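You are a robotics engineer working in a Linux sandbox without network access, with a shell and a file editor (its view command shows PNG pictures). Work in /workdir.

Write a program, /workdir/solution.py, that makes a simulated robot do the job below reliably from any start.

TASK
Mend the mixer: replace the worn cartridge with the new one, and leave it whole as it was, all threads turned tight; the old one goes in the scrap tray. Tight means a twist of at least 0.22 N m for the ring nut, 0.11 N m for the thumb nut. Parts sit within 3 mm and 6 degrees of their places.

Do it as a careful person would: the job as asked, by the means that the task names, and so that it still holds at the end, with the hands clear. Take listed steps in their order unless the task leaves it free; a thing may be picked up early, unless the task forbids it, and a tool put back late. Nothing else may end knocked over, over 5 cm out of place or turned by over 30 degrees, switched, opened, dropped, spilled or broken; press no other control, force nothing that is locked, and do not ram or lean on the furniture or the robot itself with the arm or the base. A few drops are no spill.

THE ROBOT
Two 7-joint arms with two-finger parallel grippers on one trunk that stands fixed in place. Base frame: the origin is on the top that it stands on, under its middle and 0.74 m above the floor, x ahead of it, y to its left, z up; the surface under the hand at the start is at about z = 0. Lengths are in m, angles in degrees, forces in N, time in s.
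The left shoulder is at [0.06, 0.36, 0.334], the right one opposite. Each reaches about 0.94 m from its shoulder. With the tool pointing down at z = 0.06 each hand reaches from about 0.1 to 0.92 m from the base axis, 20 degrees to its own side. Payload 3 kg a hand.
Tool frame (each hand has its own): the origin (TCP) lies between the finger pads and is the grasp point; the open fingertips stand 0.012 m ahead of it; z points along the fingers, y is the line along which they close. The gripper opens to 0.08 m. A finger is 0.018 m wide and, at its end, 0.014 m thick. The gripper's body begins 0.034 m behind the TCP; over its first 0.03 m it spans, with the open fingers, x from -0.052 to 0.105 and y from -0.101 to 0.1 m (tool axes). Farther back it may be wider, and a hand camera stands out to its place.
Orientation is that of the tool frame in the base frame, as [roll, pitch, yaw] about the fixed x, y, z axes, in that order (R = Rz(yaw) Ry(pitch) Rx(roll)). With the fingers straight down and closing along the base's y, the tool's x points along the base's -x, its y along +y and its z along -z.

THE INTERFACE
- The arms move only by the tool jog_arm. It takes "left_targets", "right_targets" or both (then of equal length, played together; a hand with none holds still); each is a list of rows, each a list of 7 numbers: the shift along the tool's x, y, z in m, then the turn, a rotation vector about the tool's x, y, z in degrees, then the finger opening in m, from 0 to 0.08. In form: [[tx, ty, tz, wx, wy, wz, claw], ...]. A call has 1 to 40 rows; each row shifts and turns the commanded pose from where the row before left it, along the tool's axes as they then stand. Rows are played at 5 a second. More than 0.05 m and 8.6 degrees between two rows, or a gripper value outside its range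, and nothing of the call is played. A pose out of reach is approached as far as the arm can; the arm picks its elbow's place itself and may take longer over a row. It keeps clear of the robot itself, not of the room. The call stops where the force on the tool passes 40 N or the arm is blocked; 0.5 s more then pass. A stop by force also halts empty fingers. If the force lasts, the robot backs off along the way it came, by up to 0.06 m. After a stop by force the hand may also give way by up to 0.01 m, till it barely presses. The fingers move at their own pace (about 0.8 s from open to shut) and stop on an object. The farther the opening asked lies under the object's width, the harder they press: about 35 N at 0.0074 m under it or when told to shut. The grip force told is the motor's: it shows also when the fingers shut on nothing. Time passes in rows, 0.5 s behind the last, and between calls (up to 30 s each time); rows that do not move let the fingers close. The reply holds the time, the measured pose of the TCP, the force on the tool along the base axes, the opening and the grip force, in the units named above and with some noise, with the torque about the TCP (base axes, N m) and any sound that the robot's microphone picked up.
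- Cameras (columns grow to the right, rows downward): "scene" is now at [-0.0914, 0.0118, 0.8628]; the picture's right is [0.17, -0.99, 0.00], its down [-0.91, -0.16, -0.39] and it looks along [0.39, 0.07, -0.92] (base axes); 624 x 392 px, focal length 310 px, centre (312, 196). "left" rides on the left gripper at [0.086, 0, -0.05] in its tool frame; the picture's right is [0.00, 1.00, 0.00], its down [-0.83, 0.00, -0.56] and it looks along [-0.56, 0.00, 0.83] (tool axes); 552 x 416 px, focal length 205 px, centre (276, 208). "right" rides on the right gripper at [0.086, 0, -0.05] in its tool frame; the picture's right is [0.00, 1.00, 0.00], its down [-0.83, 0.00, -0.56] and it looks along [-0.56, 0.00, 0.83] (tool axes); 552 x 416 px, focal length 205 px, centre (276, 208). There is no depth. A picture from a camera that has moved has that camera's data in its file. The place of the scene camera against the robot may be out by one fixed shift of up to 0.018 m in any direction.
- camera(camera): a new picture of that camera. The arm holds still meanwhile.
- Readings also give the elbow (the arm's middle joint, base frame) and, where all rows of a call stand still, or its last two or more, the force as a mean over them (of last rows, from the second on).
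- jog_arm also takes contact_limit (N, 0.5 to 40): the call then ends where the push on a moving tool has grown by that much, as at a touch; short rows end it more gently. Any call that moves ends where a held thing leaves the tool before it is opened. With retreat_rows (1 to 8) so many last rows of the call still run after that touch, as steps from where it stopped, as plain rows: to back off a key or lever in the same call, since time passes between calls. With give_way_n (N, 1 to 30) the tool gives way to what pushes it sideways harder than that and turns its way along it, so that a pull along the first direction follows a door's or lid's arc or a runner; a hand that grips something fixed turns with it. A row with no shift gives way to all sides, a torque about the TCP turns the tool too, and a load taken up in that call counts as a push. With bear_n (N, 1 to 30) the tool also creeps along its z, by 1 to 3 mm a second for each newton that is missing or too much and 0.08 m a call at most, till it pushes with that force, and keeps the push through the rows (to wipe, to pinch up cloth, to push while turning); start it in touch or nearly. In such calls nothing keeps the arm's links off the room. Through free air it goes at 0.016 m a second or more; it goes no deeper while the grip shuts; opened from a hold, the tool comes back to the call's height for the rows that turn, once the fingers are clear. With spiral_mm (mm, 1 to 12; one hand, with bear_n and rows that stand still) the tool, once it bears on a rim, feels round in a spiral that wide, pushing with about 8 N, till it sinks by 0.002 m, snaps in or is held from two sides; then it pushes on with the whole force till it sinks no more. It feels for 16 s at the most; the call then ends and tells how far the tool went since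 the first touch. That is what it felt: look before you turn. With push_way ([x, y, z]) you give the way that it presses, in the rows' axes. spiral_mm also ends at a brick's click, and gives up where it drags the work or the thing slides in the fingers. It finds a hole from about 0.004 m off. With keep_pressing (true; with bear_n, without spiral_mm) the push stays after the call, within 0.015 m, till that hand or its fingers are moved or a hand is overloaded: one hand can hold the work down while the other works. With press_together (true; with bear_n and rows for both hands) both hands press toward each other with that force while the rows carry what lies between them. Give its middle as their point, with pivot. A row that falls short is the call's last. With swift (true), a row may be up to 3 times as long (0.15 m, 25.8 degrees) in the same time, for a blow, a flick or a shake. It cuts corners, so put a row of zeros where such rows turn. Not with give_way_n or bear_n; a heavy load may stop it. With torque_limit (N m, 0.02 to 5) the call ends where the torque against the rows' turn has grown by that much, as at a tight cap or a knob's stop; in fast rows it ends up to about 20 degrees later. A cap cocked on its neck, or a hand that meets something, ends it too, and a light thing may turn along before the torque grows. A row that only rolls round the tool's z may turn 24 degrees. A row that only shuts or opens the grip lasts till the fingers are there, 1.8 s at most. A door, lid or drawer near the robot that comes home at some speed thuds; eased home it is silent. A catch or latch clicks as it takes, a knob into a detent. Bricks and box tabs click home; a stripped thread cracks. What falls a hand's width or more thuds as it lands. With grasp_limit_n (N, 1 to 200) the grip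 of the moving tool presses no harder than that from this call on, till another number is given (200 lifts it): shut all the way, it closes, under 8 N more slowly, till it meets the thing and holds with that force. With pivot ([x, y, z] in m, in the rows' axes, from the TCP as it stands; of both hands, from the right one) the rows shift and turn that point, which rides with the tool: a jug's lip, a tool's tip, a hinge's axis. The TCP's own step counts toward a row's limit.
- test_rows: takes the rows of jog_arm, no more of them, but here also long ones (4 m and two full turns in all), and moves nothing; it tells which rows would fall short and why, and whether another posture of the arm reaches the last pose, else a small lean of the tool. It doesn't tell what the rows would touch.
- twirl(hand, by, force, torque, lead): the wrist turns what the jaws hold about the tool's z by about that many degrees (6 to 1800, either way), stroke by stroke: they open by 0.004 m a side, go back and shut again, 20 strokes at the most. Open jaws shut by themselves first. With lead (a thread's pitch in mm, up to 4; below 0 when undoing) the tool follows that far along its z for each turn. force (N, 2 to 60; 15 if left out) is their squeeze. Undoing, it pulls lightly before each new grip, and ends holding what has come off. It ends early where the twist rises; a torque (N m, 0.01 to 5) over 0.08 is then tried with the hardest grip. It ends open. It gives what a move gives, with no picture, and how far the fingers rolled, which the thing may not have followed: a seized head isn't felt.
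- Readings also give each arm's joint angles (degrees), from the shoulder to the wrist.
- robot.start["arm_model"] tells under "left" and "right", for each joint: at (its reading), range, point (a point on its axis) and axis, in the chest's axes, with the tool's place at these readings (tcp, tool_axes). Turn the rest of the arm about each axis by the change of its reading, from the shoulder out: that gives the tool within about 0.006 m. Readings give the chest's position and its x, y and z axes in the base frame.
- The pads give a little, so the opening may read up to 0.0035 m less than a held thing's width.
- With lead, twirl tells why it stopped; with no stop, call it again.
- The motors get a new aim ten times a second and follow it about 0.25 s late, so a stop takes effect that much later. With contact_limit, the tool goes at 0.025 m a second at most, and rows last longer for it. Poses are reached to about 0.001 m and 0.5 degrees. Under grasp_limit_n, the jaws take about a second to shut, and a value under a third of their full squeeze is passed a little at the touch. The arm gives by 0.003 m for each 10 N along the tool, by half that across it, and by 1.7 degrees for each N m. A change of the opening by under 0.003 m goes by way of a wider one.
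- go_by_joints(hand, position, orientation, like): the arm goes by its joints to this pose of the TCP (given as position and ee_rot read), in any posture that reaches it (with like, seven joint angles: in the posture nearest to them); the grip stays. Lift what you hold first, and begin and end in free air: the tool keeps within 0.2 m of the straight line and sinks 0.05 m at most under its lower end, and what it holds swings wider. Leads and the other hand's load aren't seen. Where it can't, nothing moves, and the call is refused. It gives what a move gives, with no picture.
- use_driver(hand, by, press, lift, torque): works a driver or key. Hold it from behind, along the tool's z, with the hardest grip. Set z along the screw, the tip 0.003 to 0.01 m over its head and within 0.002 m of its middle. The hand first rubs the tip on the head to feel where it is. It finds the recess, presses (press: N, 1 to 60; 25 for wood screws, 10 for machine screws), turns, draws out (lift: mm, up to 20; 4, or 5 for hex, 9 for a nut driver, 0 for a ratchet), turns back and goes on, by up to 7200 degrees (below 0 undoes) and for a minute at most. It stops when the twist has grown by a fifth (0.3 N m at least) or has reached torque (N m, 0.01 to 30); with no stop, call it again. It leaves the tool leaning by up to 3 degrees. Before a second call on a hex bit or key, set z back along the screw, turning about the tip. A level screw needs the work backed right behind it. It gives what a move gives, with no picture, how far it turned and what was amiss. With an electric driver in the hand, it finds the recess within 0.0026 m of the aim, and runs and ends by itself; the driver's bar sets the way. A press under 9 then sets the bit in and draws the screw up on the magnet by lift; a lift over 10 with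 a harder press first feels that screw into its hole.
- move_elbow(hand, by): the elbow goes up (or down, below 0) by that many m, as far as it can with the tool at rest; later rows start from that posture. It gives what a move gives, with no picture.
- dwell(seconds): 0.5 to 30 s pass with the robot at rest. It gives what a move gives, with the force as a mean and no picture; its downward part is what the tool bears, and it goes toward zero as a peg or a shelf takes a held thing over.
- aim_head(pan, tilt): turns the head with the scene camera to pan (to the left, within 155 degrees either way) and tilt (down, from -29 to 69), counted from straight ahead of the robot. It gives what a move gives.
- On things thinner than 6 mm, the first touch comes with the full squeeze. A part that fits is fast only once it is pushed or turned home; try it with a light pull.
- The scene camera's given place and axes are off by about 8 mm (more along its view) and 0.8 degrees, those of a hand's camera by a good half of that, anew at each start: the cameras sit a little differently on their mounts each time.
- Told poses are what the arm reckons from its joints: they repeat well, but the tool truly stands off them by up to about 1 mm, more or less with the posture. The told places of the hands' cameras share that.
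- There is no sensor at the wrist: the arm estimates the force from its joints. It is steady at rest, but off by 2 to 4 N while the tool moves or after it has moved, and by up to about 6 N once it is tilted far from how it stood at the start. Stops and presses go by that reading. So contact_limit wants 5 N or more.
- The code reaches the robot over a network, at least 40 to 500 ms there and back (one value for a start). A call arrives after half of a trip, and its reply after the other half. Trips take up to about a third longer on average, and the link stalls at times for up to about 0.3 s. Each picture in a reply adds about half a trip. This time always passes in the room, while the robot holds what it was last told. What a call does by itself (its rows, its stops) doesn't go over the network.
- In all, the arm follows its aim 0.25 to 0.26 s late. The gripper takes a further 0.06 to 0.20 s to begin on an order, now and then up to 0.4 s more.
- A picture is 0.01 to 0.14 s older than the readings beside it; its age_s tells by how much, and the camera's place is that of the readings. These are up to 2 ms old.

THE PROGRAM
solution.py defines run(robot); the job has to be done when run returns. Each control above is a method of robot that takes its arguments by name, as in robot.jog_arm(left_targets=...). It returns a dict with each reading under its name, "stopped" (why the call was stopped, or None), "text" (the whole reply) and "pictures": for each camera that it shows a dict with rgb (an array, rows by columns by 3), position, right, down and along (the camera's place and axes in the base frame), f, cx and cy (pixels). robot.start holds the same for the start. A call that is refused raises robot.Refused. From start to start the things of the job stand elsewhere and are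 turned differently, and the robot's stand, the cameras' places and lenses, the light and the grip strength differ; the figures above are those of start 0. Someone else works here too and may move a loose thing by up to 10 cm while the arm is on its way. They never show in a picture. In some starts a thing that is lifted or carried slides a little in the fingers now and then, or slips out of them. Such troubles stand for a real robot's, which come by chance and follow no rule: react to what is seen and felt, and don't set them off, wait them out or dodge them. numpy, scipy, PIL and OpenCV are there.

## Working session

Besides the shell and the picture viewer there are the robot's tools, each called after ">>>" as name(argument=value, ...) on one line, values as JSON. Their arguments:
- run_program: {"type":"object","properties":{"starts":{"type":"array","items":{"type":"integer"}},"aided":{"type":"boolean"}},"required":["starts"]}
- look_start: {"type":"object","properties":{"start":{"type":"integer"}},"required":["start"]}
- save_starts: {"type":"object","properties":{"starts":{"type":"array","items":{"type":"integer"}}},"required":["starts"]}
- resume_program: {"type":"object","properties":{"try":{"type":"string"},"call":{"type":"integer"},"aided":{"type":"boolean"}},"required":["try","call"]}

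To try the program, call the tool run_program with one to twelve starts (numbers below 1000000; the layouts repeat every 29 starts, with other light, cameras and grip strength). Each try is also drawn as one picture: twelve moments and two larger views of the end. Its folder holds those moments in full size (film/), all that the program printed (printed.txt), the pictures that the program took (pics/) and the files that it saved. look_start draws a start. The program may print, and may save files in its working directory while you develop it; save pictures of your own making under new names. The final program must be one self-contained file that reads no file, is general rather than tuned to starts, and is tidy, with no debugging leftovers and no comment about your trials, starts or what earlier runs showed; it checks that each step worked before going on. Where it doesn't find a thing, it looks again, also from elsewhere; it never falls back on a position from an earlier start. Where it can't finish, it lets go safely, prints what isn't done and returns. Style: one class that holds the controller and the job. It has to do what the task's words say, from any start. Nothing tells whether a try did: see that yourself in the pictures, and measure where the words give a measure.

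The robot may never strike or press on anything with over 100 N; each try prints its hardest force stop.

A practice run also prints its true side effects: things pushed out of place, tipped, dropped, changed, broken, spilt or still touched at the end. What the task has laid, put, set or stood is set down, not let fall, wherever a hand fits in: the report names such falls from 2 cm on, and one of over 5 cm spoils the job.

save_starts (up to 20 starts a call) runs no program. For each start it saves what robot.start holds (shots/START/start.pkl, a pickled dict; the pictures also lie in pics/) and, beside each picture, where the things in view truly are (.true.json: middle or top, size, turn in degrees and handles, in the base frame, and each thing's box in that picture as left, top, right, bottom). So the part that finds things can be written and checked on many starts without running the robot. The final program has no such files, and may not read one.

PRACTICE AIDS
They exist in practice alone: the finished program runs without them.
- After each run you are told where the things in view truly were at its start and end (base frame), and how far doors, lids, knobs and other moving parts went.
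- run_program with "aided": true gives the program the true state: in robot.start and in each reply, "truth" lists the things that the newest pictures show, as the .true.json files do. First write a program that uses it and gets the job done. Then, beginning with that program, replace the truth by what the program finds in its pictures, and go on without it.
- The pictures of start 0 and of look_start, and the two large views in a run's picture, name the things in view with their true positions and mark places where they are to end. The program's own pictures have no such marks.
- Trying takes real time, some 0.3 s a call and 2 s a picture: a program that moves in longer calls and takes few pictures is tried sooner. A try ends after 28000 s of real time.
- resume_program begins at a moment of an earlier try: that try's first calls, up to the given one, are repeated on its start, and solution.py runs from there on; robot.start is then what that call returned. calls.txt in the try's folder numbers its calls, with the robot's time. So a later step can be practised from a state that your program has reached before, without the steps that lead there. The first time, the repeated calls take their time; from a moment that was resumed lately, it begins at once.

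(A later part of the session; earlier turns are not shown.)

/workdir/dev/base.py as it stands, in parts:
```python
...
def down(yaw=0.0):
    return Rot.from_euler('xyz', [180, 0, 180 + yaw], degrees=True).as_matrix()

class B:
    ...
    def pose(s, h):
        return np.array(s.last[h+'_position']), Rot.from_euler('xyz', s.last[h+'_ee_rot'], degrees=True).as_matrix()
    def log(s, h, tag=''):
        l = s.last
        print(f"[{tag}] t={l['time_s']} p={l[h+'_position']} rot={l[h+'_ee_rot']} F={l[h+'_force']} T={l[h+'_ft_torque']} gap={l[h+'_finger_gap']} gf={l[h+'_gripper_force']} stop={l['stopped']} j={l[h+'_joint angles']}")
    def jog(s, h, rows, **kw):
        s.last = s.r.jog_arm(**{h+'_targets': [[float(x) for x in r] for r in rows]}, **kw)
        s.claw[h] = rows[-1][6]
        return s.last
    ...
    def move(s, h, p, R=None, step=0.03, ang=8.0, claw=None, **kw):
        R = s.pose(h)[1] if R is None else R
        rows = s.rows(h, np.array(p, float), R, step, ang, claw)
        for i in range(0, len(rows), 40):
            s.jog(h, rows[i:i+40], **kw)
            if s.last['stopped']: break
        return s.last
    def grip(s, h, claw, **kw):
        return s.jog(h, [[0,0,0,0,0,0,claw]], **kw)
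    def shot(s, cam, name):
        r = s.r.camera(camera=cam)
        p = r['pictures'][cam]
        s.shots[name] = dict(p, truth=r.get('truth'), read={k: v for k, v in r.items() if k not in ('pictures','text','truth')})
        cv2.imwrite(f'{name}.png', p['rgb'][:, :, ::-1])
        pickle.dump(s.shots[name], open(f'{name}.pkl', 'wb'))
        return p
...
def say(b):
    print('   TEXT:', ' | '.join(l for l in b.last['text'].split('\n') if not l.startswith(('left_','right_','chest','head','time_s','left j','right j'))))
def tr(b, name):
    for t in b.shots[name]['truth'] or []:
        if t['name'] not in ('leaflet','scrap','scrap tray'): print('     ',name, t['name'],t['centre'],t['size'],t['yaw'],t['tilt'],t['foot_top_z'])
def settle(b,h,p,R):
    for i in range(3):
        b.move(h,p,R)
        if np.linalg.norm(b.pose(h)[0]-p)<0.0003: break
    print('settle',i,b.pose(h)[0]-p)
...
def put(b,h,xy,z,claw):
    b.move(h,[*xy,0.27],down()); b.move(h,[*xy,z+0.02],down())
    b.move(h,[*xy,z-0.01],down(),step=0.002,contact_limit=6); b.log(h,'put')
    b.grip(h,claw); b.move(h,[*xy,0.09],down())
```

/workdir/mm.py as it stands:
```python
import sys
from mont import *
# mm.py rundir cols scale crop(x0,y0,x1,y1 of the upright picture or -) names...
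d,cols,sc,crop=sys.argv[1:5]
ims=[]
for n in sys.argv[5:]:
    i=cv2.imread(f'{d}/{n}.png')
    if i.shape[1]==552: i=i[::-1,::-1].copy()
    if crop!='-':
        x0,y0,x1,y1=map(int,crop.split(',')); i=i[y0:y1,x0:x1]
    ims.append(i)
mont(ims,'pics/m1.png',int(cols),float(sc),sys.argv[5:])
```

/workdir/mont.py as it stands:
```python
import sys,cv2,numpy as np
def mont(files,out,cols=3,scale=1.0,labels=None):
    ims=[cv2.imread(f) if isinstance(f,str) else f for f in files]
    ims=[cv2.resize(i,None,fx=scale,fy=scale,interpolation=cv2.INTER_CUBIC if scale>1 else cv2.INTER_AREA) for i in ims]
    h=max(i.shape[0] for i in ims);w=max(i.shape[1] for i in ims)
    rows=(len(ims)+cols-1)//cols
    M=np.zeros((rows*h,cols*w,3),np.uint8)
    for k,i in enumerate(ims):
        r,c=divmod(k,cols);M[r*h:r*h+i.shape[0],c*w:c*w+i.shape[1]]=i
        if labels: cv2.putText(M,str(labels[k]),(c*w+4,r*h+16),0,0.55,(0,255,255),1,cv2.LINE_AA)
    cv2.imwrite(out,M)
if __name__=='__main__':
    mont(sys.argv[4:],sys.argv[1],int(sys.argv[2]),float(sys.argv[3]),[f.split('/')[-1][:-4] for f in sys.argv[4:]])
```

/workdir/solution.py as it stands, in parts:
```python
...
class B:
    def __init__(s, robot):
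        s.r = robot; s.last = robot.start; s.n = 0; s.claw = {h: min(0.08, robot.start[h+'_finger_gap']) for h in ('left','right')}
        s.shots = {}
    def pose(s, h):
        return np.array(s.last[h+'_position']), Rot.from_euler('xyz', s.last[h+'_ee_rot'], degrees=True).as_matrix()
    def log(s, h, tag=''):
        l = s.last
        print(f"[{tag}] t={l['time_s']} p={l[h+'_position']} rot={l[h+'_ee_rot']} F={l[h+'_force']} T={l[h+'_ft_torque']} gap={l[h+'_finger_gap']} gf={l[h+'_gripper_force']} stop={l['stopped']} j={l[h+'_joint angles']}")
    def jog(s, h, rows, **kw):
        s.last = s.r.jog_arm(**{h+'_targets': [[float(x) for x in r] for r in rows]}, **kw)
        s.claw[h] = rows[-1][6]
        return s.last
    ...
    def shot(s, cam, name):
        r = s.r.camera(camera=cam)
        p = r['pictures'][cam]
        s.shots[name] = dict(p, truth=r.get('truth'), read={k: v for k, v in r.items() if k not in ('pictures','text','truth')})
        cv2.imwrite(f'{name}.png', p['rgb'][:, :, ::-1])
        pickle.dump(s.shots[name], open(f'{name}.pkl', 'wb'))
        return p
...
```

View /workdir/pics/m1.png

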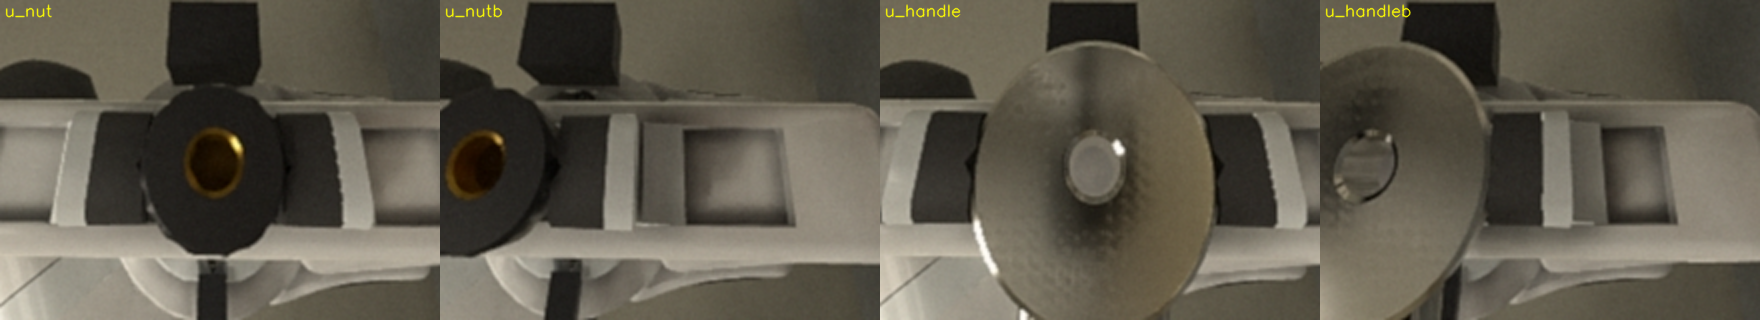

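>>> resume_program(try="runs/006_start0", call=70, aided=true)

```text
start 0: the program ran to its end; ended at 277 s after 36 calls; force stops 0; side effects: none; picture: runs/007_start0/film.png
truly, at the start (base frame, m): new cartridge middle [0.257, 0.005, 0.04], turned 62.0 degrees; dome cover middle [0.322, 0.13, 0.123], turned -90.0 degrees; mixer handle middle [0.289, 0.13, 0.156], turned -90.0 degrees; thumb nut middle [0.322, 0.13, 0.174], turned -90.0 degrees; scrap top [0.264, -0.135, 0.004], turned -78.0 degrees; leaflet middle [0.569, 0.02, 0.133], turned -82.0 degrees; scrap tray middle [0.264, -0.135, 0.014], turned -78.0 degrees
truly, at the end (base frame, m): new cartridge middle [0.257, 0.005, 0.04], turned 62.0 degrees; ring nut middle [0.322, 0.13, 0.12], turned -90.0 degrees; dome cover middle [0.3, 0.3, 0.018], turned -89.0 degrees; mixer handle middle [0.347, 0.42, 0.013], turned -90.0 degrees; thumb nut middle [0.42, 0.329, 0.009], turned -88.0 degrees; worn cartridge middle [0.322, 0.13, 0.133], turned -90.0 degrees; scrap top [0.264, -0.135, 0.004], turned -78.0 degrees; leaflet middle [0.569, 0.02, 0.133], turned -82.0 degrees; scrap tray middle [0.264, -0.135, 0.014], turned -78.0 degrees
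, 9.7, 24.8, 34.8]
[] t=215.1 p=[0.3219, 0.1303, 0.1408] rot=[-179.9, -0.1, -179.9] F=[0.5, 0.5, 0.1] T=[0.04, 0.03, -0.02] gap=0.0699 gf=0.0 stop=None j=[21.2, -11.5, 22.6, 165.3, 10.5, 25.7, 34.0]
[grip dome] t=216.8 p=[0.3219, 0.1301, 0.1407] rot=[179.9, -0.2, 179.8] F=[-2.0, 0.1, 0.7] T=[-0.04, -0.21, 0.0] gap=0.0468 gf=27.2 stop=None j=[21.1, -11.4, 22.7, 165.2, 10.2, 25.8, 33.9]
[lift] t=219.7 p=[0.322, 0.13, 0.1594] rot=[179.9, -0.1, 179.8] F=[-0.2, -0.9, 0.6] T=[0.13, 0.0, -0.07] gap=0.0468 gf=27.1 stop=None j=[22.0, -15.4, 21.9, 164.9, 11.5, 30.1, 32.9]
   TEXT: heard: pop | stops so far: 1, the hardest at 40 N
[lift] t=222.0 p=[0.3217, 0.1299, 0.2295] rot=[179.9, -0.2, -179.8] F=[-0.3, -1.3, -0.6] T=[0.19, 0.0, -0.09] gap=0.0468 gf=27.0 stop=None j=[23.4, -27.6, 19.6, 161.7, 12.7, 45.4, 32.1]
   TEXT: stops so far: 1, the hardest at 40 N
      d3 new cartridge [0.257, 0.005, 0.04] [0.025, 0.025, 0.079] 62.0 0 [0.0, 0.079]
      d3 ring nut [0.322, 0.13, 0.12] [0.041, 0.041, 0.024] -90.0 0 [0.107, 0.132]
      d3 dome cover [0.322, 0.13, 0.212] [0.048, 0.048, 0.036] -90.0 0 [0.194, 0.23]
      d3 mixer handle [0.347, 0.42, 0.013] [0.043, 0.109, 0.026] -90.0 0 [0.0, 0.026]
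      d3 thumb nut [0.42, 0.329, 0.009] [0.025, 0.025, 0.017] -88.0 0 [0.0, 0.017]
      d3 worn cartridge [0.322, 0.13, 0.133] [0.025, 0.025, 0.079] -90.0 0 [0.094, 0.173]
[under] t=227.7 p=[0.3304, 0.1001, 0.3306] rot=[-90.0, 0.0, -179.9] F=[0.0, -1.4, 2.1] T=[0.24, 0.22, -0.09] gap=0.0468 gf=27.0 stop=None j=[66.6, -45.0, -51.3, 169.9, 88.6, 49.0, -55.0]
[under] t=230.8 p=[0.4164, 0.0549, 0.3298] rot=[90.1, 0.1, 179.9] F=[-0.9, -0.9, 1.5] T=[0.27, -0.31, -0.28] gap=0.0801 gf=0.0 stop=None j=[131.0, -91.4, -87.8, 151.1, 11.9, -12.4, -11.0]
[put] t=262.1 p=[0.3001, 0.3002, 0.2064] rot=[180.0, 0.1, -179.7] F=[0.1, 0.7, 0.5] T=[-0.03, 0.11, 0.05] gap=0.0468 gf=27.2 stop=None j=[-39.6, -88.5, 67.0, 173.7, 67.1, 90.9, -33.6]
      p_dome new cartridge [0.257, 0.005, 0.04] [0.025, 0.025, 0.079] 62.0 0 [0.0, 0.079]
      p_dome ring nut [0.322, 0.13, 0.12] [0.041, 0.041, 0.024] -90.0 0 [0.107, 0.132]
      p_dome dome cover [0.3, 0.3, 0.018] [0.048, 0.048, 0.036] -89.0 0 [0.0, 0.036]
      p_dome mixer handle [0.347, 0.42, 0.013] [0.043, 0.109, 0.026] -90.0 0 [0.0, 0.026]
      p_dome thumb nut [0.42, 0.329, 0.009] [0.025, 0.025, 0.017] -88.0 0 [0.0, 0.017]
      p_dome worn cartridge [0.322, 0.13, 0.133] [0.025, 0.025, 0.079] -90.0 0 [0.094, 0.173]
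settle 2 [ 0.0009 -0.0002  0.0007]
```

```bash
cd /workdir; head -1 runs/007_start0/printed.txt; tail -22 runs/007_start0/calls.txt | tr '\n' ';'; python3 mm.py runs/007_start0 4 1.5 140,30,412,416 d2 d3 u_dome u_domeb p_dome r0 r0b r1
```

```text
[probe] t=214.3 p=[0.3217, 0.1301, 0.1388] rot=[180.0, 0.4, -179.9] F=[-0.4, -0.1, 1.1] T=[0.1, -0.03, 0.03] gap=0.0699 gf=0.1 stop=stopped in row 5 (left hand): the force on the tool changed by as much as was asked; the commanded pose now lies on the row's line, as far along as the tool got j=[20.9, -11.1, 23.0, 165.6, 9.7, 24.8, 34.8]
85 232.1 s camera;86 234.6 s jog_arm;87 238.4 s jog_arm;88 240.2 s jog_arm;89 242.0 s jog_arm;90 250.6 s jog_arm;91 259.3 s jog_arm;92 262.1 s jog_arm;93 263.4 s jog_arm;94 264.2 s jog_arm;95 264.4 s camera;96 265.7 s jog_arm;97 267.7 s jog_arm;98 268.9 s jog_arm;99 269.1 s camera;100 271.4 s jog_arm;101 271.6 s camera;102 273.9 s jog_arm;103 274.9 s jog_arm;104 275.8 s jog_arm;105 276.8 s jog_arm;106 277.0 s camera;
```

View /workdir/pics/m1.png

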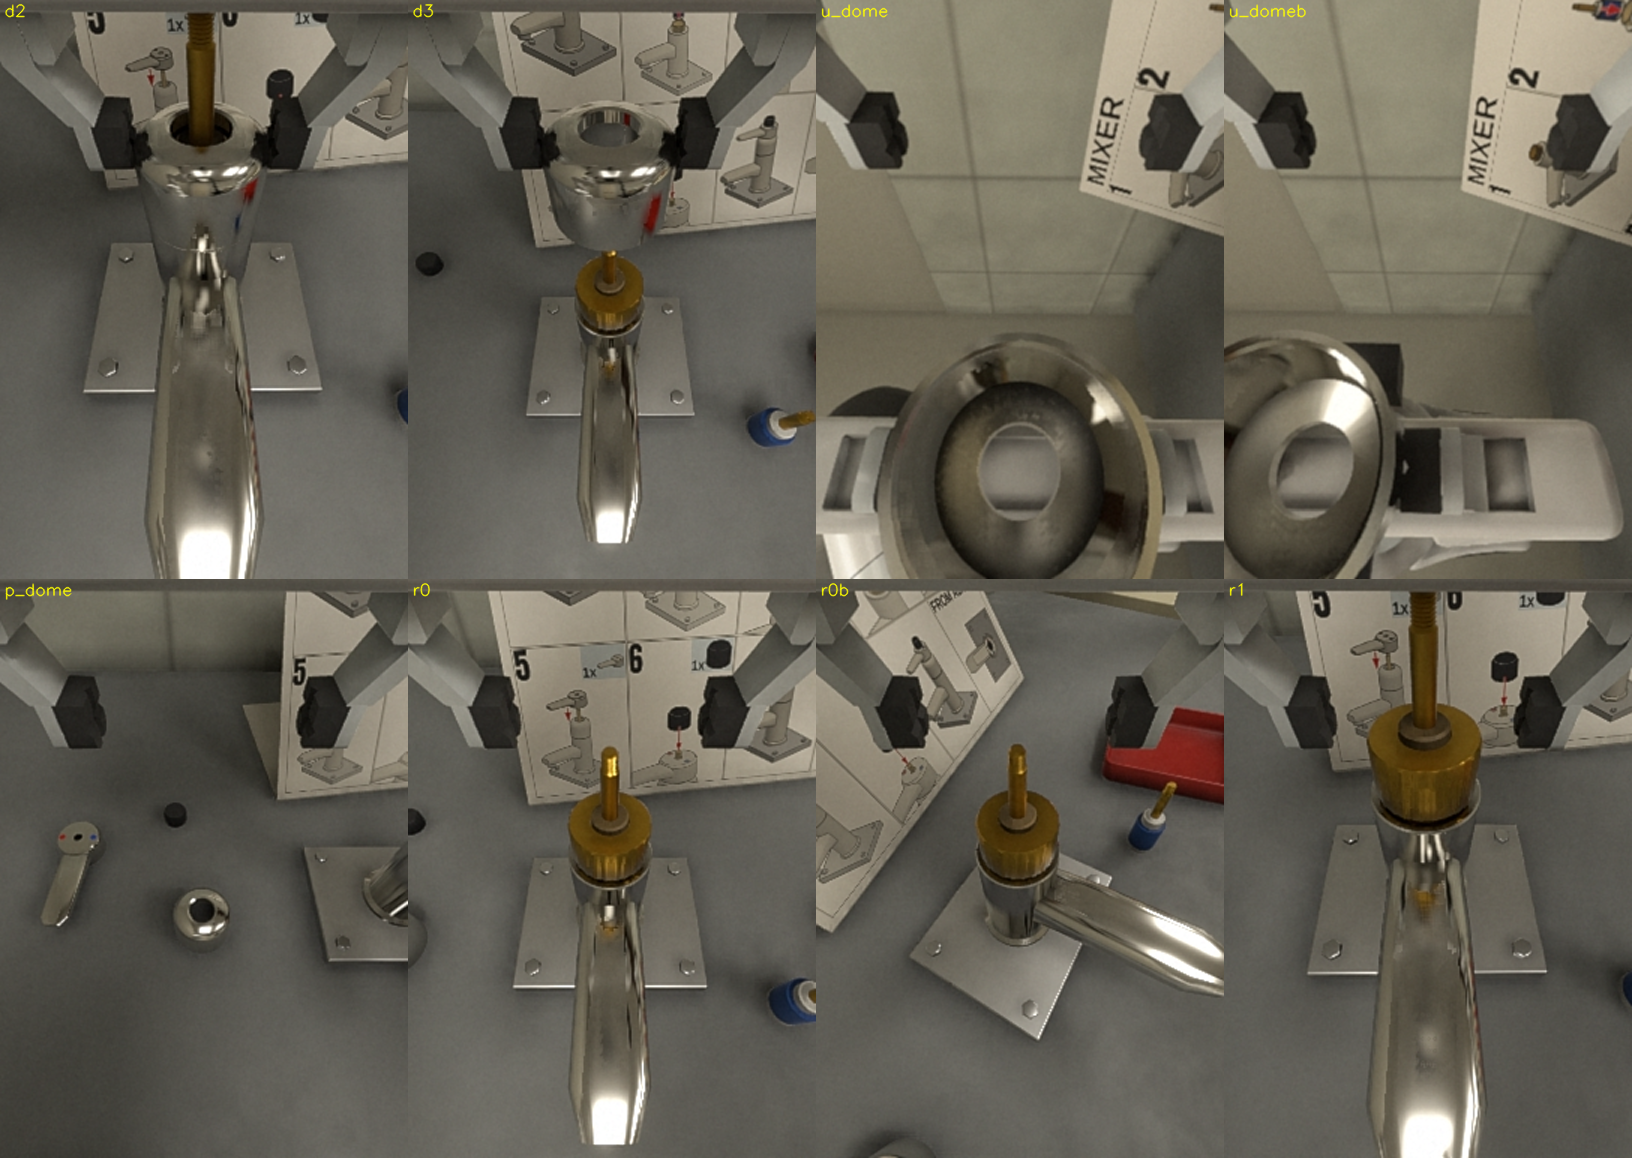

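```bash
cd /workdir; cat dev/base.py > solution.py; cat >> solution.py <<'E'
def run(robot):
    b = B(robot); b.claw['left']=0.065
    h='left'
    M=np.array([0.322,0.13])
    b.move('right',[0.33,-0.3,0.35],down())
    b.move(h,[*M,0.25]); b.move(h,[0.35,0.42,0.35],down()); b.log(h)
    h='right'
    b.move(h,[*M,0.35],down(),claw=0.06);b.move(h,[*M,0.16],down()); b.log(h)
    settle(b,h,np.array([*M,0.145]),down())
    b.move(h,[*M,0.125],down(),step=0.001,contact_limit=6); b.log(h,'probe')
    z=b.pose(h)[0][2]
    b.jog(h,[[0,0,-0.001,0,0,0,0.06]]); b.log(h)
    b.grip(h,0,grasp_limit_n=30); b.log(h,'grip ring'); b.shot(h,'r2')
    for i in range(8):
        b.last=robot.twirl(hand=h,by=-360,force=30,lead=-1.5); b.log(h,'twirl'); say(b)
        b.shot(h,f's{i+1}')
        for t in b.shots[f's{i+1}']['truth']:
            if 'ring' in t['name']: print(t)
        if b.last['stopped']: break
E
```

```text
(no output)
```

>>> resume_program(try="runs/007_start0", call=106, aided=true)

```text
start 0: the program ran to its end; ended at 406 s after 20 calls; force stops 0; side effects: mx nut is still touched; picture: runs/008_start0/film.png
truly, at the start (base frame, m): new cartridge middle [0.257, 0.005, 0.04], turned 62.0 degrees; dome cover middle [0.322, 0.13, 0.123], turned -90.0 degrees; mixer handle middle [0.289, 0.13, 0.156], turned -90.0 degrees; thumb nut middle [0.322, 0.13, 0.174], turned -90.0 degrees; scrap top [0.264, -0.135, 0.004], turned -78.0 degrees; leaflet middle [0.569, 0.02, 0.133], turned -82.0 degrees; scrap tray middle [0.264, -0.135, 0.014], turned -78.0 degrees
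truly, at the end (base frame, m): new cartridge middle [0.257, 0.005, 0.04], turned 62.0 degrees; ring nut middle [0.321, 0.13, 0.128], turned 20.0 degrees; dome cover middle [0.3, 0.3, 0.018], turned -89.0 degrees; mixer handle middle [0.347, 0.42, 0.013], turned -90.0 degrees; thumb nut middle [0.42, 0.329, 0.009], turned -88.0 degrees; worn cartridge middle [0.322, 0.13, 0.134], turned -90.0 degrees; scrap top [0.264, -0.135, 0.004], turned -78.0 degrees; leaflet middle [0.569, 0.02, 0.133], turned -82.0 degrees; scrap tray middle [0.264, -0.135, 0.014], turned -78.0 degrees
 j=[63.6, 15.6, -1.9, 125.9, 1.0, 38.4, 61.0]
settle 2 [ 0.     -0.0002 -0.0003]
[probe] t=295.4 p=[0.3222, 0.1304, 0.1386] rot=[179.9, 0.0, -179.9] F=[1.5, -1.0, 2.3] T=[0.09, 0.18, -0.01] gap=0.06 gf=0.0 stop=stopped in row 10 (right hand): the force on the tool changed by as much as was asked; the commanded pose now lies on the row's line, as far along as the tool got j=[63.5, 18.1, -1.7, 126.2, 1.0, 35.6, 61.1]
[] t=296.2 p=[0.322, 0.1304, 0.1396] rot=[179.9, 0.0, -180.0] F=[1.0, -0.9, 0.5] T=[0.1, 0.04, 0.07] gap=0.06 gf=0.1 stop=None j=[63.5, 17.9, -1.7, 126.2, 0.9, 35.8, 61.2]
[grip ring] t=297.9 p=[0.322, 0.1301, 0.1396] rot=[179.9, 0.0, -180.0] F=[0.8, -1.4, 1.0] T=[0.12, -0.02, 0.0] gap=0.0399 gf=27.7 stop=None j=[63.5, 17.9, -1.7, 126.2, 0.9, 35.8, 61.2]
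[twirl] t=322.7 p=[0.3217, 0.13, 0.1416] rot=[-179.9, -0.1, 0.1] F=[0.2, 0.5, 1.2] T=[-0.06, 0.08, -0.01] gap=0.0606 gf=0.1 stop=None j=[29.1, 21.0, 32.5, 125.7, -18.4, 37.6, -105.5]
   TEXT: stops so far: 1, the hardest at 40 N | fingers rolled: -360.0 | strokes: 3
{'name': 'ring nut', 'centre': [0.322, 0.13, 0.121], 'size': [0.041, 0.041, 0.024], 'yaw': -90.0, 'tilt': 0, 'foot_top_z': [0.109, 0.133]}
[twirl] t=360.1 p=[0.3218, 0.13, 0.1429] rot=[-179.8, 0.1, 0.4] F=[0.8, 0.2, -0.1] T=[-0.03, 0.08, -0.01] gap=0.0606 gf=0.1 stop=None j=[23.4, 22.4, 38.2, 125.5, -21.9, 38.6, -103.5]
   TEXT: stops so far: 1, the hardest at 40 N | fingers rolled: -360.0 | strokes: 4
{'name': 'ring nut', 'centre': [0.322, 0.13, 0.123], 'size': [0.041, 0.041, 0.024], 'yaw': -89.0, 'tilt': 0, 'foot_top_z': [0.11, 0.135]}
[twirl] t=397.7 p=[0.3213, 0.1301, 0.1444] rot=[-179.9, 0.1, 0.7] F=[-0.3, -0.1, -0.5] T=[0.1, 0.06, -0.06] gap=0.0606 gf=0.2 stop=None j=[20.0, 23.3, 41.8, 125.3, -24.3, 39.4, -102.1]
   TEXT: stops so far: 1, the hardest at 40 N | fingers rolled: -360.0 | strokes: 4
{'name': 'ring nut', 'centre': [0.322, 0.13, 0.124], 'size': [0.041, 0.041, 0.024], 'yaw': -90.0, 'tilt': 0, 'foot_top_z': [0.112, 0.136]}
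[twirl] t=406.1 p=[0.3213, 0.1298, 0.149] rot=[-179.9, -0.1, 110.7] F=[0.3, -0.7, -2.3] T=[0.01, 0.02, -0.15] gap=0.0396 gf=27.8 stop=it has come off its thread and is still held j=[1.8, 34.0, 61.3, 123.7, -42.1, 46.8, -200.6]
   TEXT: stops so far: 1, the hardest at 40 N | fingers rolled: -110.0 | strokes: 2 | stopped: it has come off its thread and is still held
{'name': 'ring nut', 'centre': [0.321, 0.13, 0.129], 'size': [0.041, 0.041, 0.024], 'yaw': 20.0, 'tilt': 0, 'foot_top_z': [0.116, 0.141]}
```

```bash
cd /workdir; tail -1 runs/008_start0/calls.txt; cat dev/base.py > solution.py; cat >> solution.py <<'E'
def under2(b,name):
    R=Rot.from_euler('x',90,degrees=True).as_matrix()@down()
    b.move('right',[0.33,-0.15,0.35],down()); 
    b.move('right',[0.33,-0.08,0.35],R); b.log('right','under')
    Rr=Rot.from_euler('x',-90,degrees=True).as_matrix()@down()
    b.move('left',[0.416,0.15,0.35],Rr)
    b.move('left',[0.40,0.0,0.35],Rr); b.log('left','under')
    b.shot('left',name)
    b.move('left',[0.40,-0.01,0.31],Rr)
    b.shot('left',name+'b')
    b.move('left',[0.416,0.2,0.35],Rr); b.move('left',[0.40,0.42,0.35],down())
    b.move('right',[0.33,-0.15,0.35],down())
def run(robot):
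    b = B(robot); b.claw['right']=0.0
    h='right'
    M=np.array([0.322,0.13])
    b.move(h,[*M,0.22],step=0.005); b.log(h); say(b)
    b.move(h,[*M,0.27],down(-170)); b.move(h,[*M,0.27],down(-60));b.move(h,[*M,0.27],down()); b.log(h); b.shot(h,'r3')
    under2(b,'u_ring')
    put(b,h,[0.40,-0.02],0.032,0.065); b.shot(h,'p_ring'); tr(b,'p_ring')
    b.move(h,[0.40,-0.02,0.27]); b.move(h,[*M,0.27],claw=0.04)
    b.move(h,[*M,0.19]); b.shot(h,'w0')
    b.move(h,[*M,0.19],down(60)); b.shot(h,'w0b')
    b.move(h,[*M,0.19],down())
    settle(b,h,np.array([*M,0.15]),down()); b.shot(h,'w1')
    b.grip(h,0,grasp_limit_n=30); b.log(h,'grip cart'); b.shot(h,'w2')
    for i in range(6):
        b.jog(h,[[0,0,-0.0015,0,0,0,0]]*2); b.log(h); say(b)
    b.move(h,[*M,0.23],step=0.01); b.log(h); b.shot(h,'w3'); tr(b,'w3')
    b.move(h,[0.40,0.13,0.21],step=0.02); b.log(h); b.shot(h,'w4')
    b.move(h,[0.40,0.13,0.27],step=0.02)
    under2(b,'u_cart')
E
```

```text
126 406.2 s camera
```

>>> resume_program(try="runs/008_start0", call=126, aided=true)

```text
start 0: the program ran to its end; ended at 474 s after 58 calls; force stops 4, the hardest at 59 N; side effects: none; picture: runs/009_start0/film.png
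truly, at the start (base frame, m): new cartridge middle [0.257, 0.005, 0.04], turned 62.0 degrees; dome cover middle [0.322, 0.13, 0.123], turned -90.0 degrees; mixer handle middle [0.289, 0.13, 0.156], turned -90.0 degrees; thumb nut middle [0.322, 0.13, 0.174], turned -90.0 degrees; scrap top [0.264, -0.135, 0.004], turned -78.0 degrees; leaflet middle [0.569, 0.02, 0.133], turned -82.0 degrees; scrap tray middle [0.264, -0.135, 0.014], turned -78.0 degrees
truly, at the end (base frame, m): new cartridge middle [0.257, 0.005, 0.04], turned 62.0 degrees; ring nut middle [0.308, -0.027, 0.012], turned 85.0 degrees; dome cover middle [0.3, 0.3, 0.018], turned -89.0 degrees; mixer handle middle [0.347, 0.42, 0.013], turned -90.0 degrees; thumb nut middle [0.42, 0.329, 0.009], turned -88.0 degrees; worn cartridge middle [0.322, 0.13, 0.134], turned -90.0 degrees; scrap top [0.264, -0.135, 0.004], turned -78.0 degrees; leaflet middle [0.569, 0.02, 0.133], turned -82.0 degrees; scrap tray middle [0.264, -0.135, 0.014], turned -78.0 degrees
-1.3, 137.8] F=[0.1, -0.4, -0.9] T=[0.09, -0.12, -0.06] gap=0.0 gf=0.1 stop=None j=[-12.3, 91.2, 102.9, 121.5, -87.4, 98.4, -208.6]
   TEXT: stops so far: 3, the hardest at 52 N
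[] t=454.4 p=[0.315, 0.1288, 0.2324] rot=[175.8, -1.3, 137.8] F=[0.3, -0.1, -0.9] T=[-0.01, -0.05, -0.15] gap=0.0 gf=0.0 stop=None j=[-12.5, 89.8, 102.6, 121.4, -86.3, 97.5, -208.6]
   TEXT: stops so far: 3, the hardest at 52 N
[] t=455.4 p=[0.3151, 0.1291, 0.2348] rot=[175.8, -1.3, 137.8] F=[0.4, 0.2, 0.3] T=[-0.02, 0.1, -0.02] gap=0.0 gf=0.1 stop=None j=[-12.4, 89.6, 102.9, 121.3, -86.0, 97.6, -208.6]
   TEXT: stops so far: 3, the hardest at 52 N
[] t=456.5 p=[0.315, 0.1287, 0.2385] rot=[175.8, -1.3, 137.8] F=[0.1, 0.0, -0.9] T=[0.04, 0.12, -0.1] gap=0.0 gf=0.1 stop=None j=[-12.4, 89.3, 103.2, 121.2, -85.6, 97.8, -208.7]
   TEXT: stops so far: 3, the hardest at 52 N
[] t=457.5 p=[0.3149, 0.1289, 0.2408] rot=[175.8, -1.3, 137.8] F=[0.5, 0.2, 0.4] T=[-0.08, 0.06, -0.1] gap=0.0 gf=0.1 stop=None j=[-12.3, 89.2, 103.4, 121.1, -85.4, 97.9, -208.7]
   TEXT: stops so far: 3, the hardest at 52 N
[] t=458.7 p=[0.32, 0.1296, 0.2304] rot=[176.1, -1.2, 137.3] F=[-0.1, -0.8, 1.5] T=[0.13, -0.03, -0.1] gap=0.0 gf=0.1 stop=None j=[-10.1, 98.8, 106.5, 120.7, -92.3, 105.7, -208.7]
      w3 new cartridge [0.257, 0.005, 0.04] [0.025, 0.025, 0.079] 62.0 0 [0.0, 0.079]
      w3 ring nut [0.308, -0.027, 0.012] [0.041, 0.041, 0.024] 85.0 0 [0.0, 0.025]
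      w3 dome cover [0.3, 0.3, 0.018] [0.048, 0.048, 0.036] -89.0 0 [0.0, 0.036]
      w3 mixer handle [0.347, 0.42, 0.013] [0.043, 0.109, 0.026] -90.0 0 [0.0, 0.026]
      w3 thumb nut [0.42, 0.329, 0.009] [0.025, 0.025, 0.017] -88.0 0 [0.0, 0.017]
      w3 worn cartridge [0.322, 0.13, 0.134] [0.025, 0.025, 0.079] -90.0 0 [0.094, 0.173]
[] t=459.8 p=[0.32, 0.1296, 0.2304] rot=[176.0, -1.2, 137.3] F=[-0.2, -0.6, 1.2] T=[0.1, -0.07, -0.09] gap=0.0 gf=0.2 stop=None j=[-10.1, 98.7, 106.5, 120.7, -92.3, 105.7, -208.7]
[under] t=462.6 p=[0.3231, 0.1206, 0.2385] rot=[173.9, -1.5, 137.3] F=[0.5, 0.4, 0.9] T=[0.02, 0.07, -0.03] gap=0.0 gf=0.1 stop=None j=[-12.5, 98.6, 107.0, 123.3, -92.8, 104.7, -208.8]
[under] t=466.9 p=[0.4133, 0.0959, 0.3501] rot=[-91.1, 1.4, 178.2] F=[1.1, -0.8, 0.8] T=[0.14, 0.15, -0.16] gap=0.0648 gf=0.1 stop=stopped in row 4 (right hand): the force on the tool passed its limit at 41 N (the readings are from after the stop) (hand on the other arm); the commanded pose is now the measured one j=[-22.9, -18.0, 32.1, 155.1, 100.2, 92.4, -50.3]
```

```bash
cd /workdir; cat > dev/b2.py <<'E'
import numpy as np, cv2, pickle
from scipy.spatial.transform import Rotation as Rot
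np.set_printoptions(precision=4, suppress=True, linewidth=160)
def down(yaw=0.0):
    return Rot.from_euler('xyz', [180, 0, 180 + yaw], degrees=True).as_matrix()
class B:
    def __init__(s, robot, h='right'):
        s.r = robot; s.last = robot.start; s.h=h
        s.claw = {k: (0.0 if robot.start[k+'_gripper_force']>3 else min(0.08, robot.start[k+'_finger_gap'])) for k in ('left','right')}
        s.aim = {k: s.pose(k) for k in ('left','right')}
        s.shots = {}
    def pose(s, h=None):
        h=h or s.h
        return np.array(s.last[h+'_position']), Rot.from_euler('xyz', s.last[h+'_ee_rot'], degrees=True).as_matrix()
    def yaw(s):
        p,R=s.aim[s.h]
        y=np.degrees(np.arctan2(-R[1,0],-R[0,0])); j=s.last[s.h+'_joint angles'][6]
        est=np.degrees(np.arctan2(p[1]+0.36,p[0]-0.06))-j if s.h=='right' else np.degrees(np.arctan2(p[1]-0.36,p[0]-0.06))+j
        return y+360*round((est-y)/360)
    def log(s, tag='', j=False):
        l = s.last; h=s.h
        extra=' | '.join(x for x in l['text'].split('\n') if not x.startswith(('left_','right_','chest','head','time_s','left j','right j','stops so far')))
        print(f"[{tag}] t={l['time_s']} p={l[h+'_position']} e={np.round((s.pose()[0]-s.aim[h][0])*1000,1)} rot={l[h+'_ee_rot']} F={l[h+'_force']} T={l[h+'_ft_torque']} gap={l[h+'_finger_gap']} gf={l[h+'_gripper_force']} {l[h+'_joint angles'] if j else ''} {extra[:230]}")
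    def jog(s, rows, soft=False, **kw):
        h=s.h
        s.last = s.r.jog_arm(**{h+'_targets': [[float(x) for x in r] for r in rows]}, **kw)
        s.claw[h] = rows[-1][6]
        p,R=s.aim[h]
        for r in rows:
            p=p+R@np.array(r[:3]); R=R@Rot.from_rotvec(r[3:6],degrees=True).as_matrix()
        s.aim[h]=(p,R)
        if s.last['stopped'] or 'bear_n' in kw or 'give_way_n' in kw:
            s.aim[h]=s.pose()
            if s.last['stopped'] and not soft:
                s.log('STOP',True); raise RuntimeError('stopped')
        return s.last
    def rows(s, p, R, step, ang, claw, frm):
        p0, R0 = frm
        rv = Rot.from_matrix(R0.T @ R).as_rotvec()
        n = max(1, int(np.ceil(max(np.linalg.norm(p - p0) / step, np.degrees(np.linalg.norm(rv)) / ang))))
        return [[*((R0 @ Rot.from_rotvec(rv * i / n).as_matrix()).T @ (p - p0) / n), *np.degrees(rv / n), claw] for i in range(n)]
    def move(s, p, R=None, step=0.03, ang=8.0, claw=None, soft=False, **kw):
        """R: matrix, or a number (continuous yaw of the upright tool)"""
        h=s.h; p=np.array(p,float); claw = s.claw[h] if claw is None else claw
        if R is None: R=s.aim[h][1]
        if np.isscalar(R):
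            y0=s.yaw(); n=int(abs(R-y0)//120)+1; way=[(s.aim[h][0]+(p-s.aim[h][0])*(i+1)/n, down(y0+(R-y0)*(i+1)/n)) for i in range(n)]
        else: way=[(p,R)]
        rows=[]; frm=s.aim[h]
        for w in way: rows+=s.rows(*w,step,ang,claw,frm); frm=w
        for i in range(0, len(rows), 40):
            s.jog(rows[i:i+40], soft or 'contact_limit' in kw, **kw)
            if s.last['stopped']: break
        return s.last
    def grip(s, claw, **kw):
        return s.jog([[0,0,0,0,0,0,claw]], **kw)
    def twirl(s, **kw):
        s.last=s.r.twirl(hand=s.h, **kw); s.aim[s.h]=s.pose()
        s.claw[s.h]=0.0 if s.last[s.h+'_gripper_force']>3 else min(0.08,s.last[s.h+'_finger_gap'])
        s.log('twirl',True)
    def shot(s, name, cam=None, show=None):
        cam=cam or s.h
        r = s.r.camera(camera=cam)
        p = r['pictures'][cam]
        s.shots[name] = dict(p, truth=r.get('truth'), read={k: v for k, v in r.items() if k not in ('pictures','text','truth')})
        cv2.imwrite(f'{name}.png', p['rgb'][:, :, ::-1])
        pickle.dump(s.shots[name], open(f'{name}.pkl', 'wb'))
        for t in r.get('truth') or []:
            if show and show in t['name']: print('     ',name, t['name'],t['centre'],t['yaw'],t['tilt'],t['foot_top_z'])
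        return p
    def true(s,name,shot):
        for t in s.shots[shot]['truth']:
            if t['name']==name: return t
    def put(b,xy,z,claw,yaw=0):
        b.move([*xy,0.27],yaw); b.move([*xy,z+0.01],yaw)
        b.move([*xy,z-0.01],yaw,step=0.001,contact_limit=6); b.log('put')
        b.grip(claw); b.move([*xy,z+0.08],yaw)
E
cat dev/b2.py > solution.py; cat >> solution.py <<'E'
def under2(b,name):
    R=Rot.from_euler('x',90,degrees=True).as_matrix()@down()
    b.move([0.33,-0.15,0.35],0); 
    b.move([0.33,-0.08,0.35],R); b.log('under')
    Rr=Rot.from_euler('x',-90,degrees=True).as_matrix()@down()
    b.h='left'
    b.move([0.416,0.15,0.35],Rr)
    b.move([0.40,0.0,0.35],Rr); b.log('under')
    b.shot(name)
    b.move([0.40,-0.01,0.31],Rr)
    b.shot(name+'b')
    b.move([0.416,0.2,0.35],Rr); b.move([0.40,0.42,0.35],down())
    b.h='right'
    b.move([0.33,-0.15,0.35],down())
def run(robot):
    b = B(robot)
    M=np.array([0.322,0.13])
    print(b.yaw())
    b.move([*M,0.22],step=0.005); b.log()
    b.move([*M,0.27],0); b.log('',1); b.shot('r3')
    under2(b,'u_ring')
    b.put([0.40,-0.02],0.032,0.065); b.shot('p_ring',show='ring')
    b.move([0.40,-0.02,0.27]); b.move([*M,0.27],claw=0.04)
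    b.move([*M,0.19]); b.shot('w0')
    b.move([*M,0.19],60); b.shot('w0b'); b.log()
    b.move([*M,0.19],0); b.log()
    b.move([*M,0.15],0); b.shot('w1'); b.log()
    b.grip(0,grasp_limit_n=30); b.log('grip cart'); b.shot('w2')
    for i in range(5):
        b.jog([[0,0,-0.001,0,0,0,0]]*2); b.log()
    b.move([*M,0.23],step=0.01); b.log(); b.shot('w3',show='worn')
    b.move([0.40,0.13,0.21],step=0.02); b.log(); b.shot('w4')
    b.move([0.40,0.13,0.27],step=0.02)
    under2(b,'u_cart')
E
```

```text
(no output)
```

>>> resume_program(try="runs/008_start0", call=126, aided=true)

```text
start 0: the program ran to its end; ended at 494 s after 50 calls; force stops 0; side effects: mx worn is still touched; picture: runs/010_start0/film.png
truly, at the start (base frame, m): new cartridge middle [0.257, 0.005, 0.04], turned 62.0 degrees; dome cover middle [0.322, 0.13, 0.123], turned -90.0 degrees; mixer handle middle [0.289, 0.13, 0.156], turned -90.0 degrees; thumb nut middle [0.322, 0.13, 0.174], turned -90.0 degrees; scrap top [0.264, -0.135, 0.004], turned -78.0 degrees; leaflet middle [0.569, 0.02, 0.133], turned -82.0 degrees; scrap tray middle [0.264, -0.135, 0.014], turned -78.0 degrees
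truly, at the end (base frame, m): new cartridge middle [0.257, 0.005, 0.04], turned 62.0 degrees; ring nut middle [0.4, -0.02, 0.012], turned 90.0 degrees; dome cover middle [0.3, 0.3, 0.018], turned -89.0 degrees; thumb nut middle [0.42, 0.329, 0.009], turned -88.0 degrees; worn cartridge middle [0.33, -0.149, 0.334], turned -90.0 degrees; scrap top [0.264, -0.135, 0.004], turned -78.0 degrees; scrap tray middle [0.264, -0.135, 0.014], turned -78.0 degrees; leaflet middle [0.569, 0.02, 0.133], turned -82.0 degrees
6 gf=27.0  
[under] t=429.3 p=[0.4001, -0.0006, 0.3502] e=[ 0.1 -0.6  0.2] rot=[-90.2, 0.0, 179.9] F=[-0.3, -1.4, 1.7] T=[0.17, 0.24, -0.03] gap=0.0648 gf=0.1  
[put] t=446.4 p=[0.4003, -0.0198, 0.0328] e=[0. 0. 0.] rot=[179.8, 0.0, -179.7] F=[0.2, -0.3, 2.0] T=[0.03, 0.04, 0.01] gap=0.0396 gf=27.8  stopped in row 12 (right hand): the force on the tool changed by as much as was asked; the commanded pose now lies on the row's line, as far along as the tool got
      p_ring ring nut [0.4, -0.02, 0.012] 90.0 0 [0.0, 0.025]
[] t=456.5 p=[0.3227, 0.1306, 0.1894] e=[ 0.7  0.6 -0.6] rot=[-179.9, -0.5, -120.0] F=[0.1, -1.0, 0.2] T=[0.11, 0.05, -0.1] gap=0.0396 gf=0.0  
[] t=459.1 p=[0.3222, 0.1309, 0.1891] e=[ 0.2  0.9 -0.9] rot=[-179.6, -0.2, 179.8] F=[0.3, -0.9, 1.6] T=[0.1, 0.05, 0.02] gap=0.0396 gf=0.1  
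[] t=460.2 p=[0.3225, 0.1306, 0.1491] e=[ 0.5  0.6 -0.9] rot=[-179.6, -0.2, 179.9] F=[0.3, -0.1, 1.7] T=[-0.08, 0.09, 0.02] gap=0.0396 gf=0.1  
[grip cart] t=462.3 p=[0.3225, 0.1305, 0.1491] e=[ 0.5  0.5 -0.9] rot=[-179.7, -0.2, 179.9] F=[-0.1, -0.4, 1.6] T=[-0.07, 0.08, 0.03] gap=0.0072 gf=29.5  
[] t=463.6 p=[0.3225, 0.1302, 0.151] e=[ 0.5  0.2 -1. ] rot=[-179.6, -0.2, 179.8] F=[-0.3, -0.9, 0.1] T=[0.06, -0.14, -0.06] gap=0.0072 gf=29.5  
[] t=464.6 p=[0.3224, 0.1302, 0.1529] e=[ 0.4  0.2 -1.1] rot=[-179.6, -0.2, 179.8] F=[0.9, 0.2, 0.0] T=[-0.12, -0.01, -0.07] gap=0.0072 gf=29.5  
[] t=465.6 p=[0.3223, 0.1304, 0.1553] e=[ 0.3  0.4 -0.7] rot=[-179.7, -0.2, 179.9] F=[0.6, -0.2, 0.0] T=[0.09, 0.07, -0.11] gap=0.0072 gf=29.5  
[] t=466.7 p=[0.3223, 0.1301, 0.1575] e=[ 0.3  0.1 -0.5] rot=[-179.6, -0.2, 179.9] F=[0.0, 0.8, -0.5] T=[0.03, -0.15, -0.18] gap=0.0072 gf=29.2  
[] t=467.7 p=[0.3225, 0.1302, 0.1593] e=[ 0.5  0.2 -0.7] rot=[-179.7, -0.2, 179.9] F=[0.1, -0.4, -1.1] T=[0.07, -0.06, -0.09] gap=0.0072 gf=29.4  
[] t=469.8 p=[0.3226, 0.1305, 0.229] e=[ 0.6  0.5 -1. ] rot=[-179.7, -0.2, 179.9] F=[-0.1, 0.4, 0.1] T=[-0.02, 0.09, -0.11] gap=0.0072 gf=29.0  
      w3 worn cartridge [0.322, 0.13, 0.213] -90.0 0 [0.174, 0.253]
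[] t=471.7 p=[0.4006, 0.1304, 0.2087] e=[ 0.6  0.4 -1.3] rot=[-179.6, -0.3, 179.9] F=[-0.7, -0.1, 0.7] T=[0.02, -0.06, 0.0] gap=0.0072 gf=29.4  
[under] t=479.0 p=[0.3305, -0.0791, 0.3495] e=[ 0.5  0.9 -0.5] rot=[90.2, -0.1, 179.8] F=[-1.1, -0.7, 1.2] T=[-0.11, -0.22, -0.28] gap=0.0072 gf=28.9  
[under] t=484.1 p=[0.4001, -0.0002, 0.351] e=[ 0.1 -0.2  1. ] rot=[-90.0, -0.3, 180.0] F=[-0.1, -0.4, 1.7] T=[0.17, 0.26, -0.06] gap=0.0648 gf=0.1
```

```bash
cd /workdir; tail -1 runs/010_start0/calls.txt; python3 mm.py runs/010_start0 5 1.5 160,30,392,416 r3 u_ring u_ringb w0 w0b w2 w3 w4 u_cart u_cartb
```

```text
176 493.9 s jog_arm
```

View /workdir/pics/m1.png

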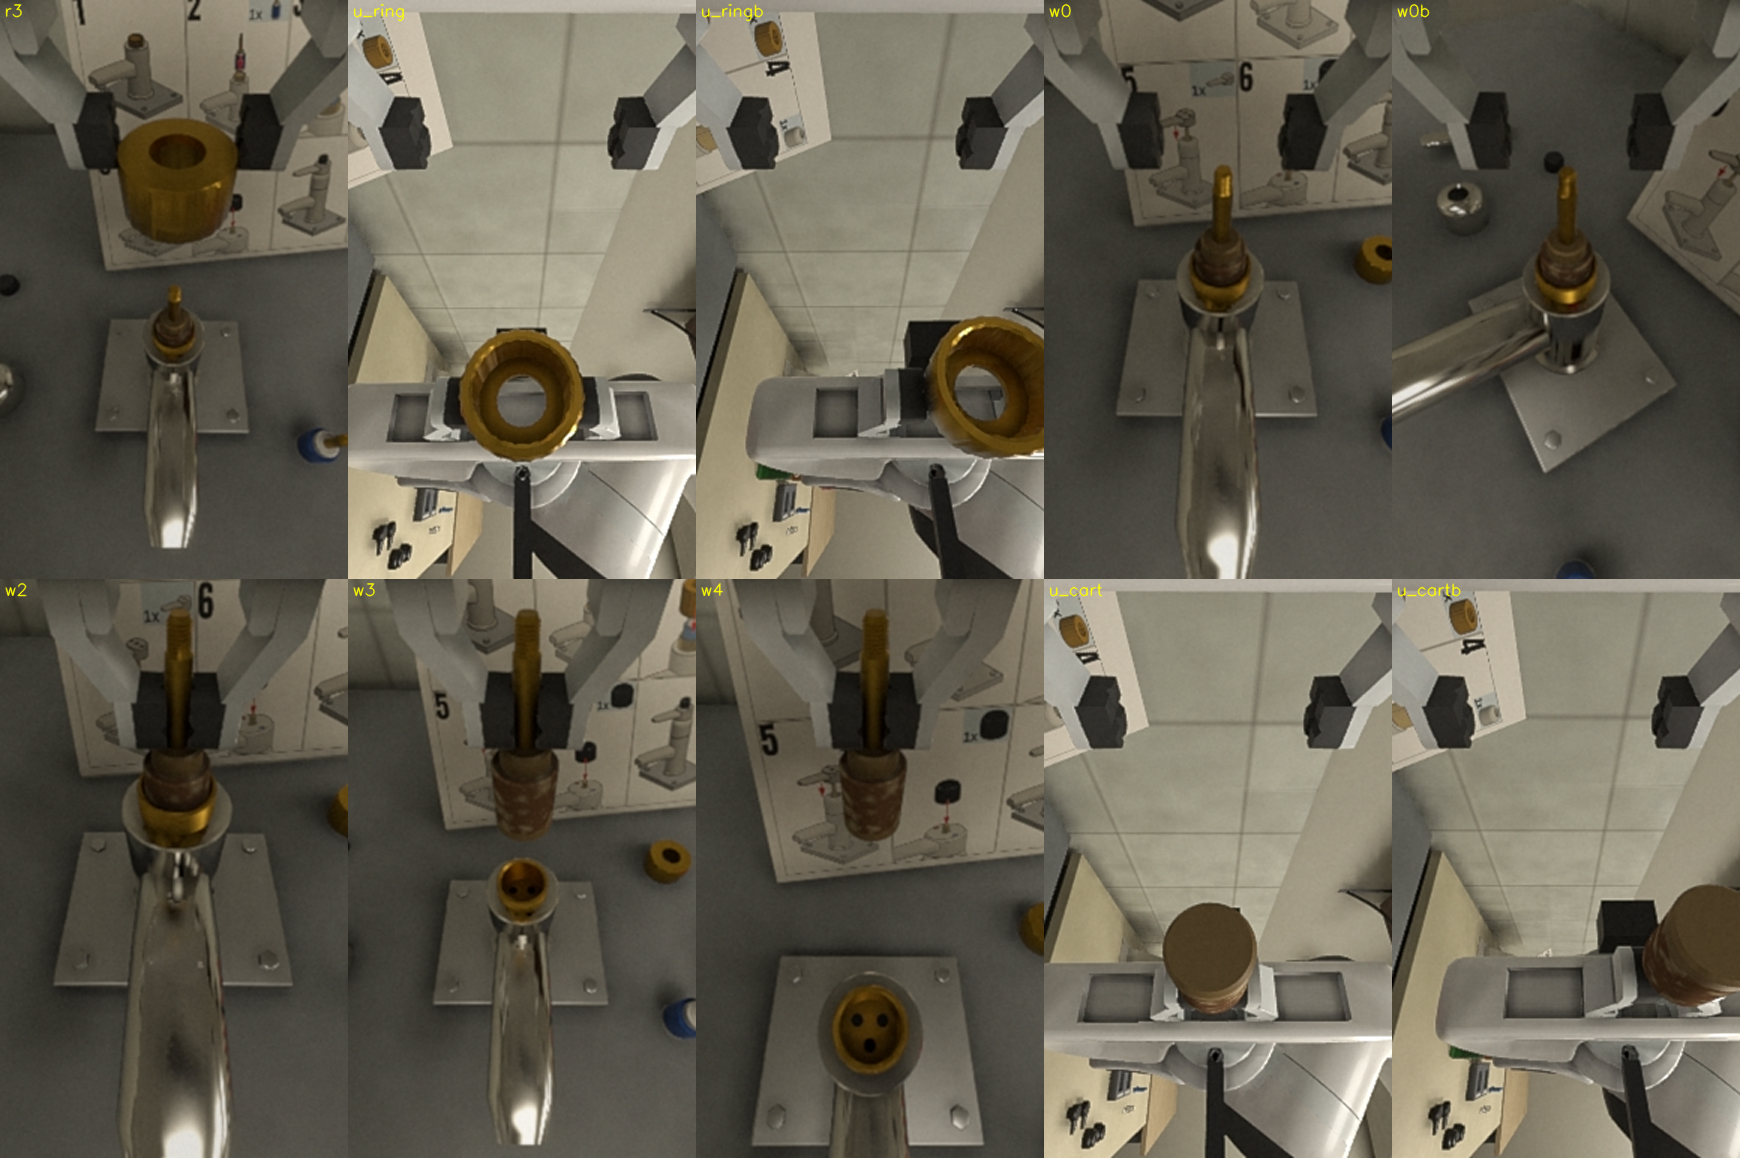

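```bash
cd /workdir; cat dev/b2.py > solution.py; cat >> solution.py <<'E'
def fine(b,p,yaw):
    b.move(p,yaw)
    b.aim[b.h]=b.pose(); b.move(p,yaw); b.aim[b.h]=(np.array(p,float),down(yaw)); b.log('fine')
def run(robot):
    b = B(robot)
    M=np.array([0.322,0.13])
    b.h='left'; b.move([0.3,0.62,0.45],down()); b.log('',1); b.h='right'
    fine(b,[0.264,-0.135,0.27],0)
    b.put([0.264,-0.135],0.055+0.004,0.04); b.shot('p_worn',show='worn'); b.log('',1)
    C=[0.257,0.005]
    b.move([0.264,-0.135,0.16]); b.move([*C,0.16],0); fine(b,[*C,0.1],0); b.move([*C,0.057],0); b.log()
    b.grip(0,grasp_limit_n=40); b.log('grip new'); 
    b.move([*C,0.24],0); b.shot('c1',show='new')
    fine(b,[*M,0.19],0)
    b.move([*M,0.18],0)
    b.move([*M,0.14],0,step=0.001,contact_limit=6); b.log('ins'); b.shot('c2',show='new')
    b.jog([[0,0,0,0,0,0,0]]*5,bear_n=12); b.log('bear'); b.shot('c3',show='new')
    b.grip(0.04); b.log()
    b.move([*M,0.22],0); b.shot('c4',show='new')
    P=[0.40,-0.02]
    b.move([*P,0.22],0,claw=0.06); fine(b,[*P,0.06],0); b.move([*P,0.028],0); b.grip(0,grasp_limit_n=40); b.log('grip ring')
    b.move([*P,0.23],0); b.shot('g1',show='ring'); fine(b,[*M,0.21],0)
    b.move([*M,0.16],0,step=0.005,contact_limit=6); b.log('down')
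    b.move([*M,0.13],0,step=0.001,contact_limit=6); b.log('seat'); b.shot('g2',show='ring')
E
```

```text
(no output)
```

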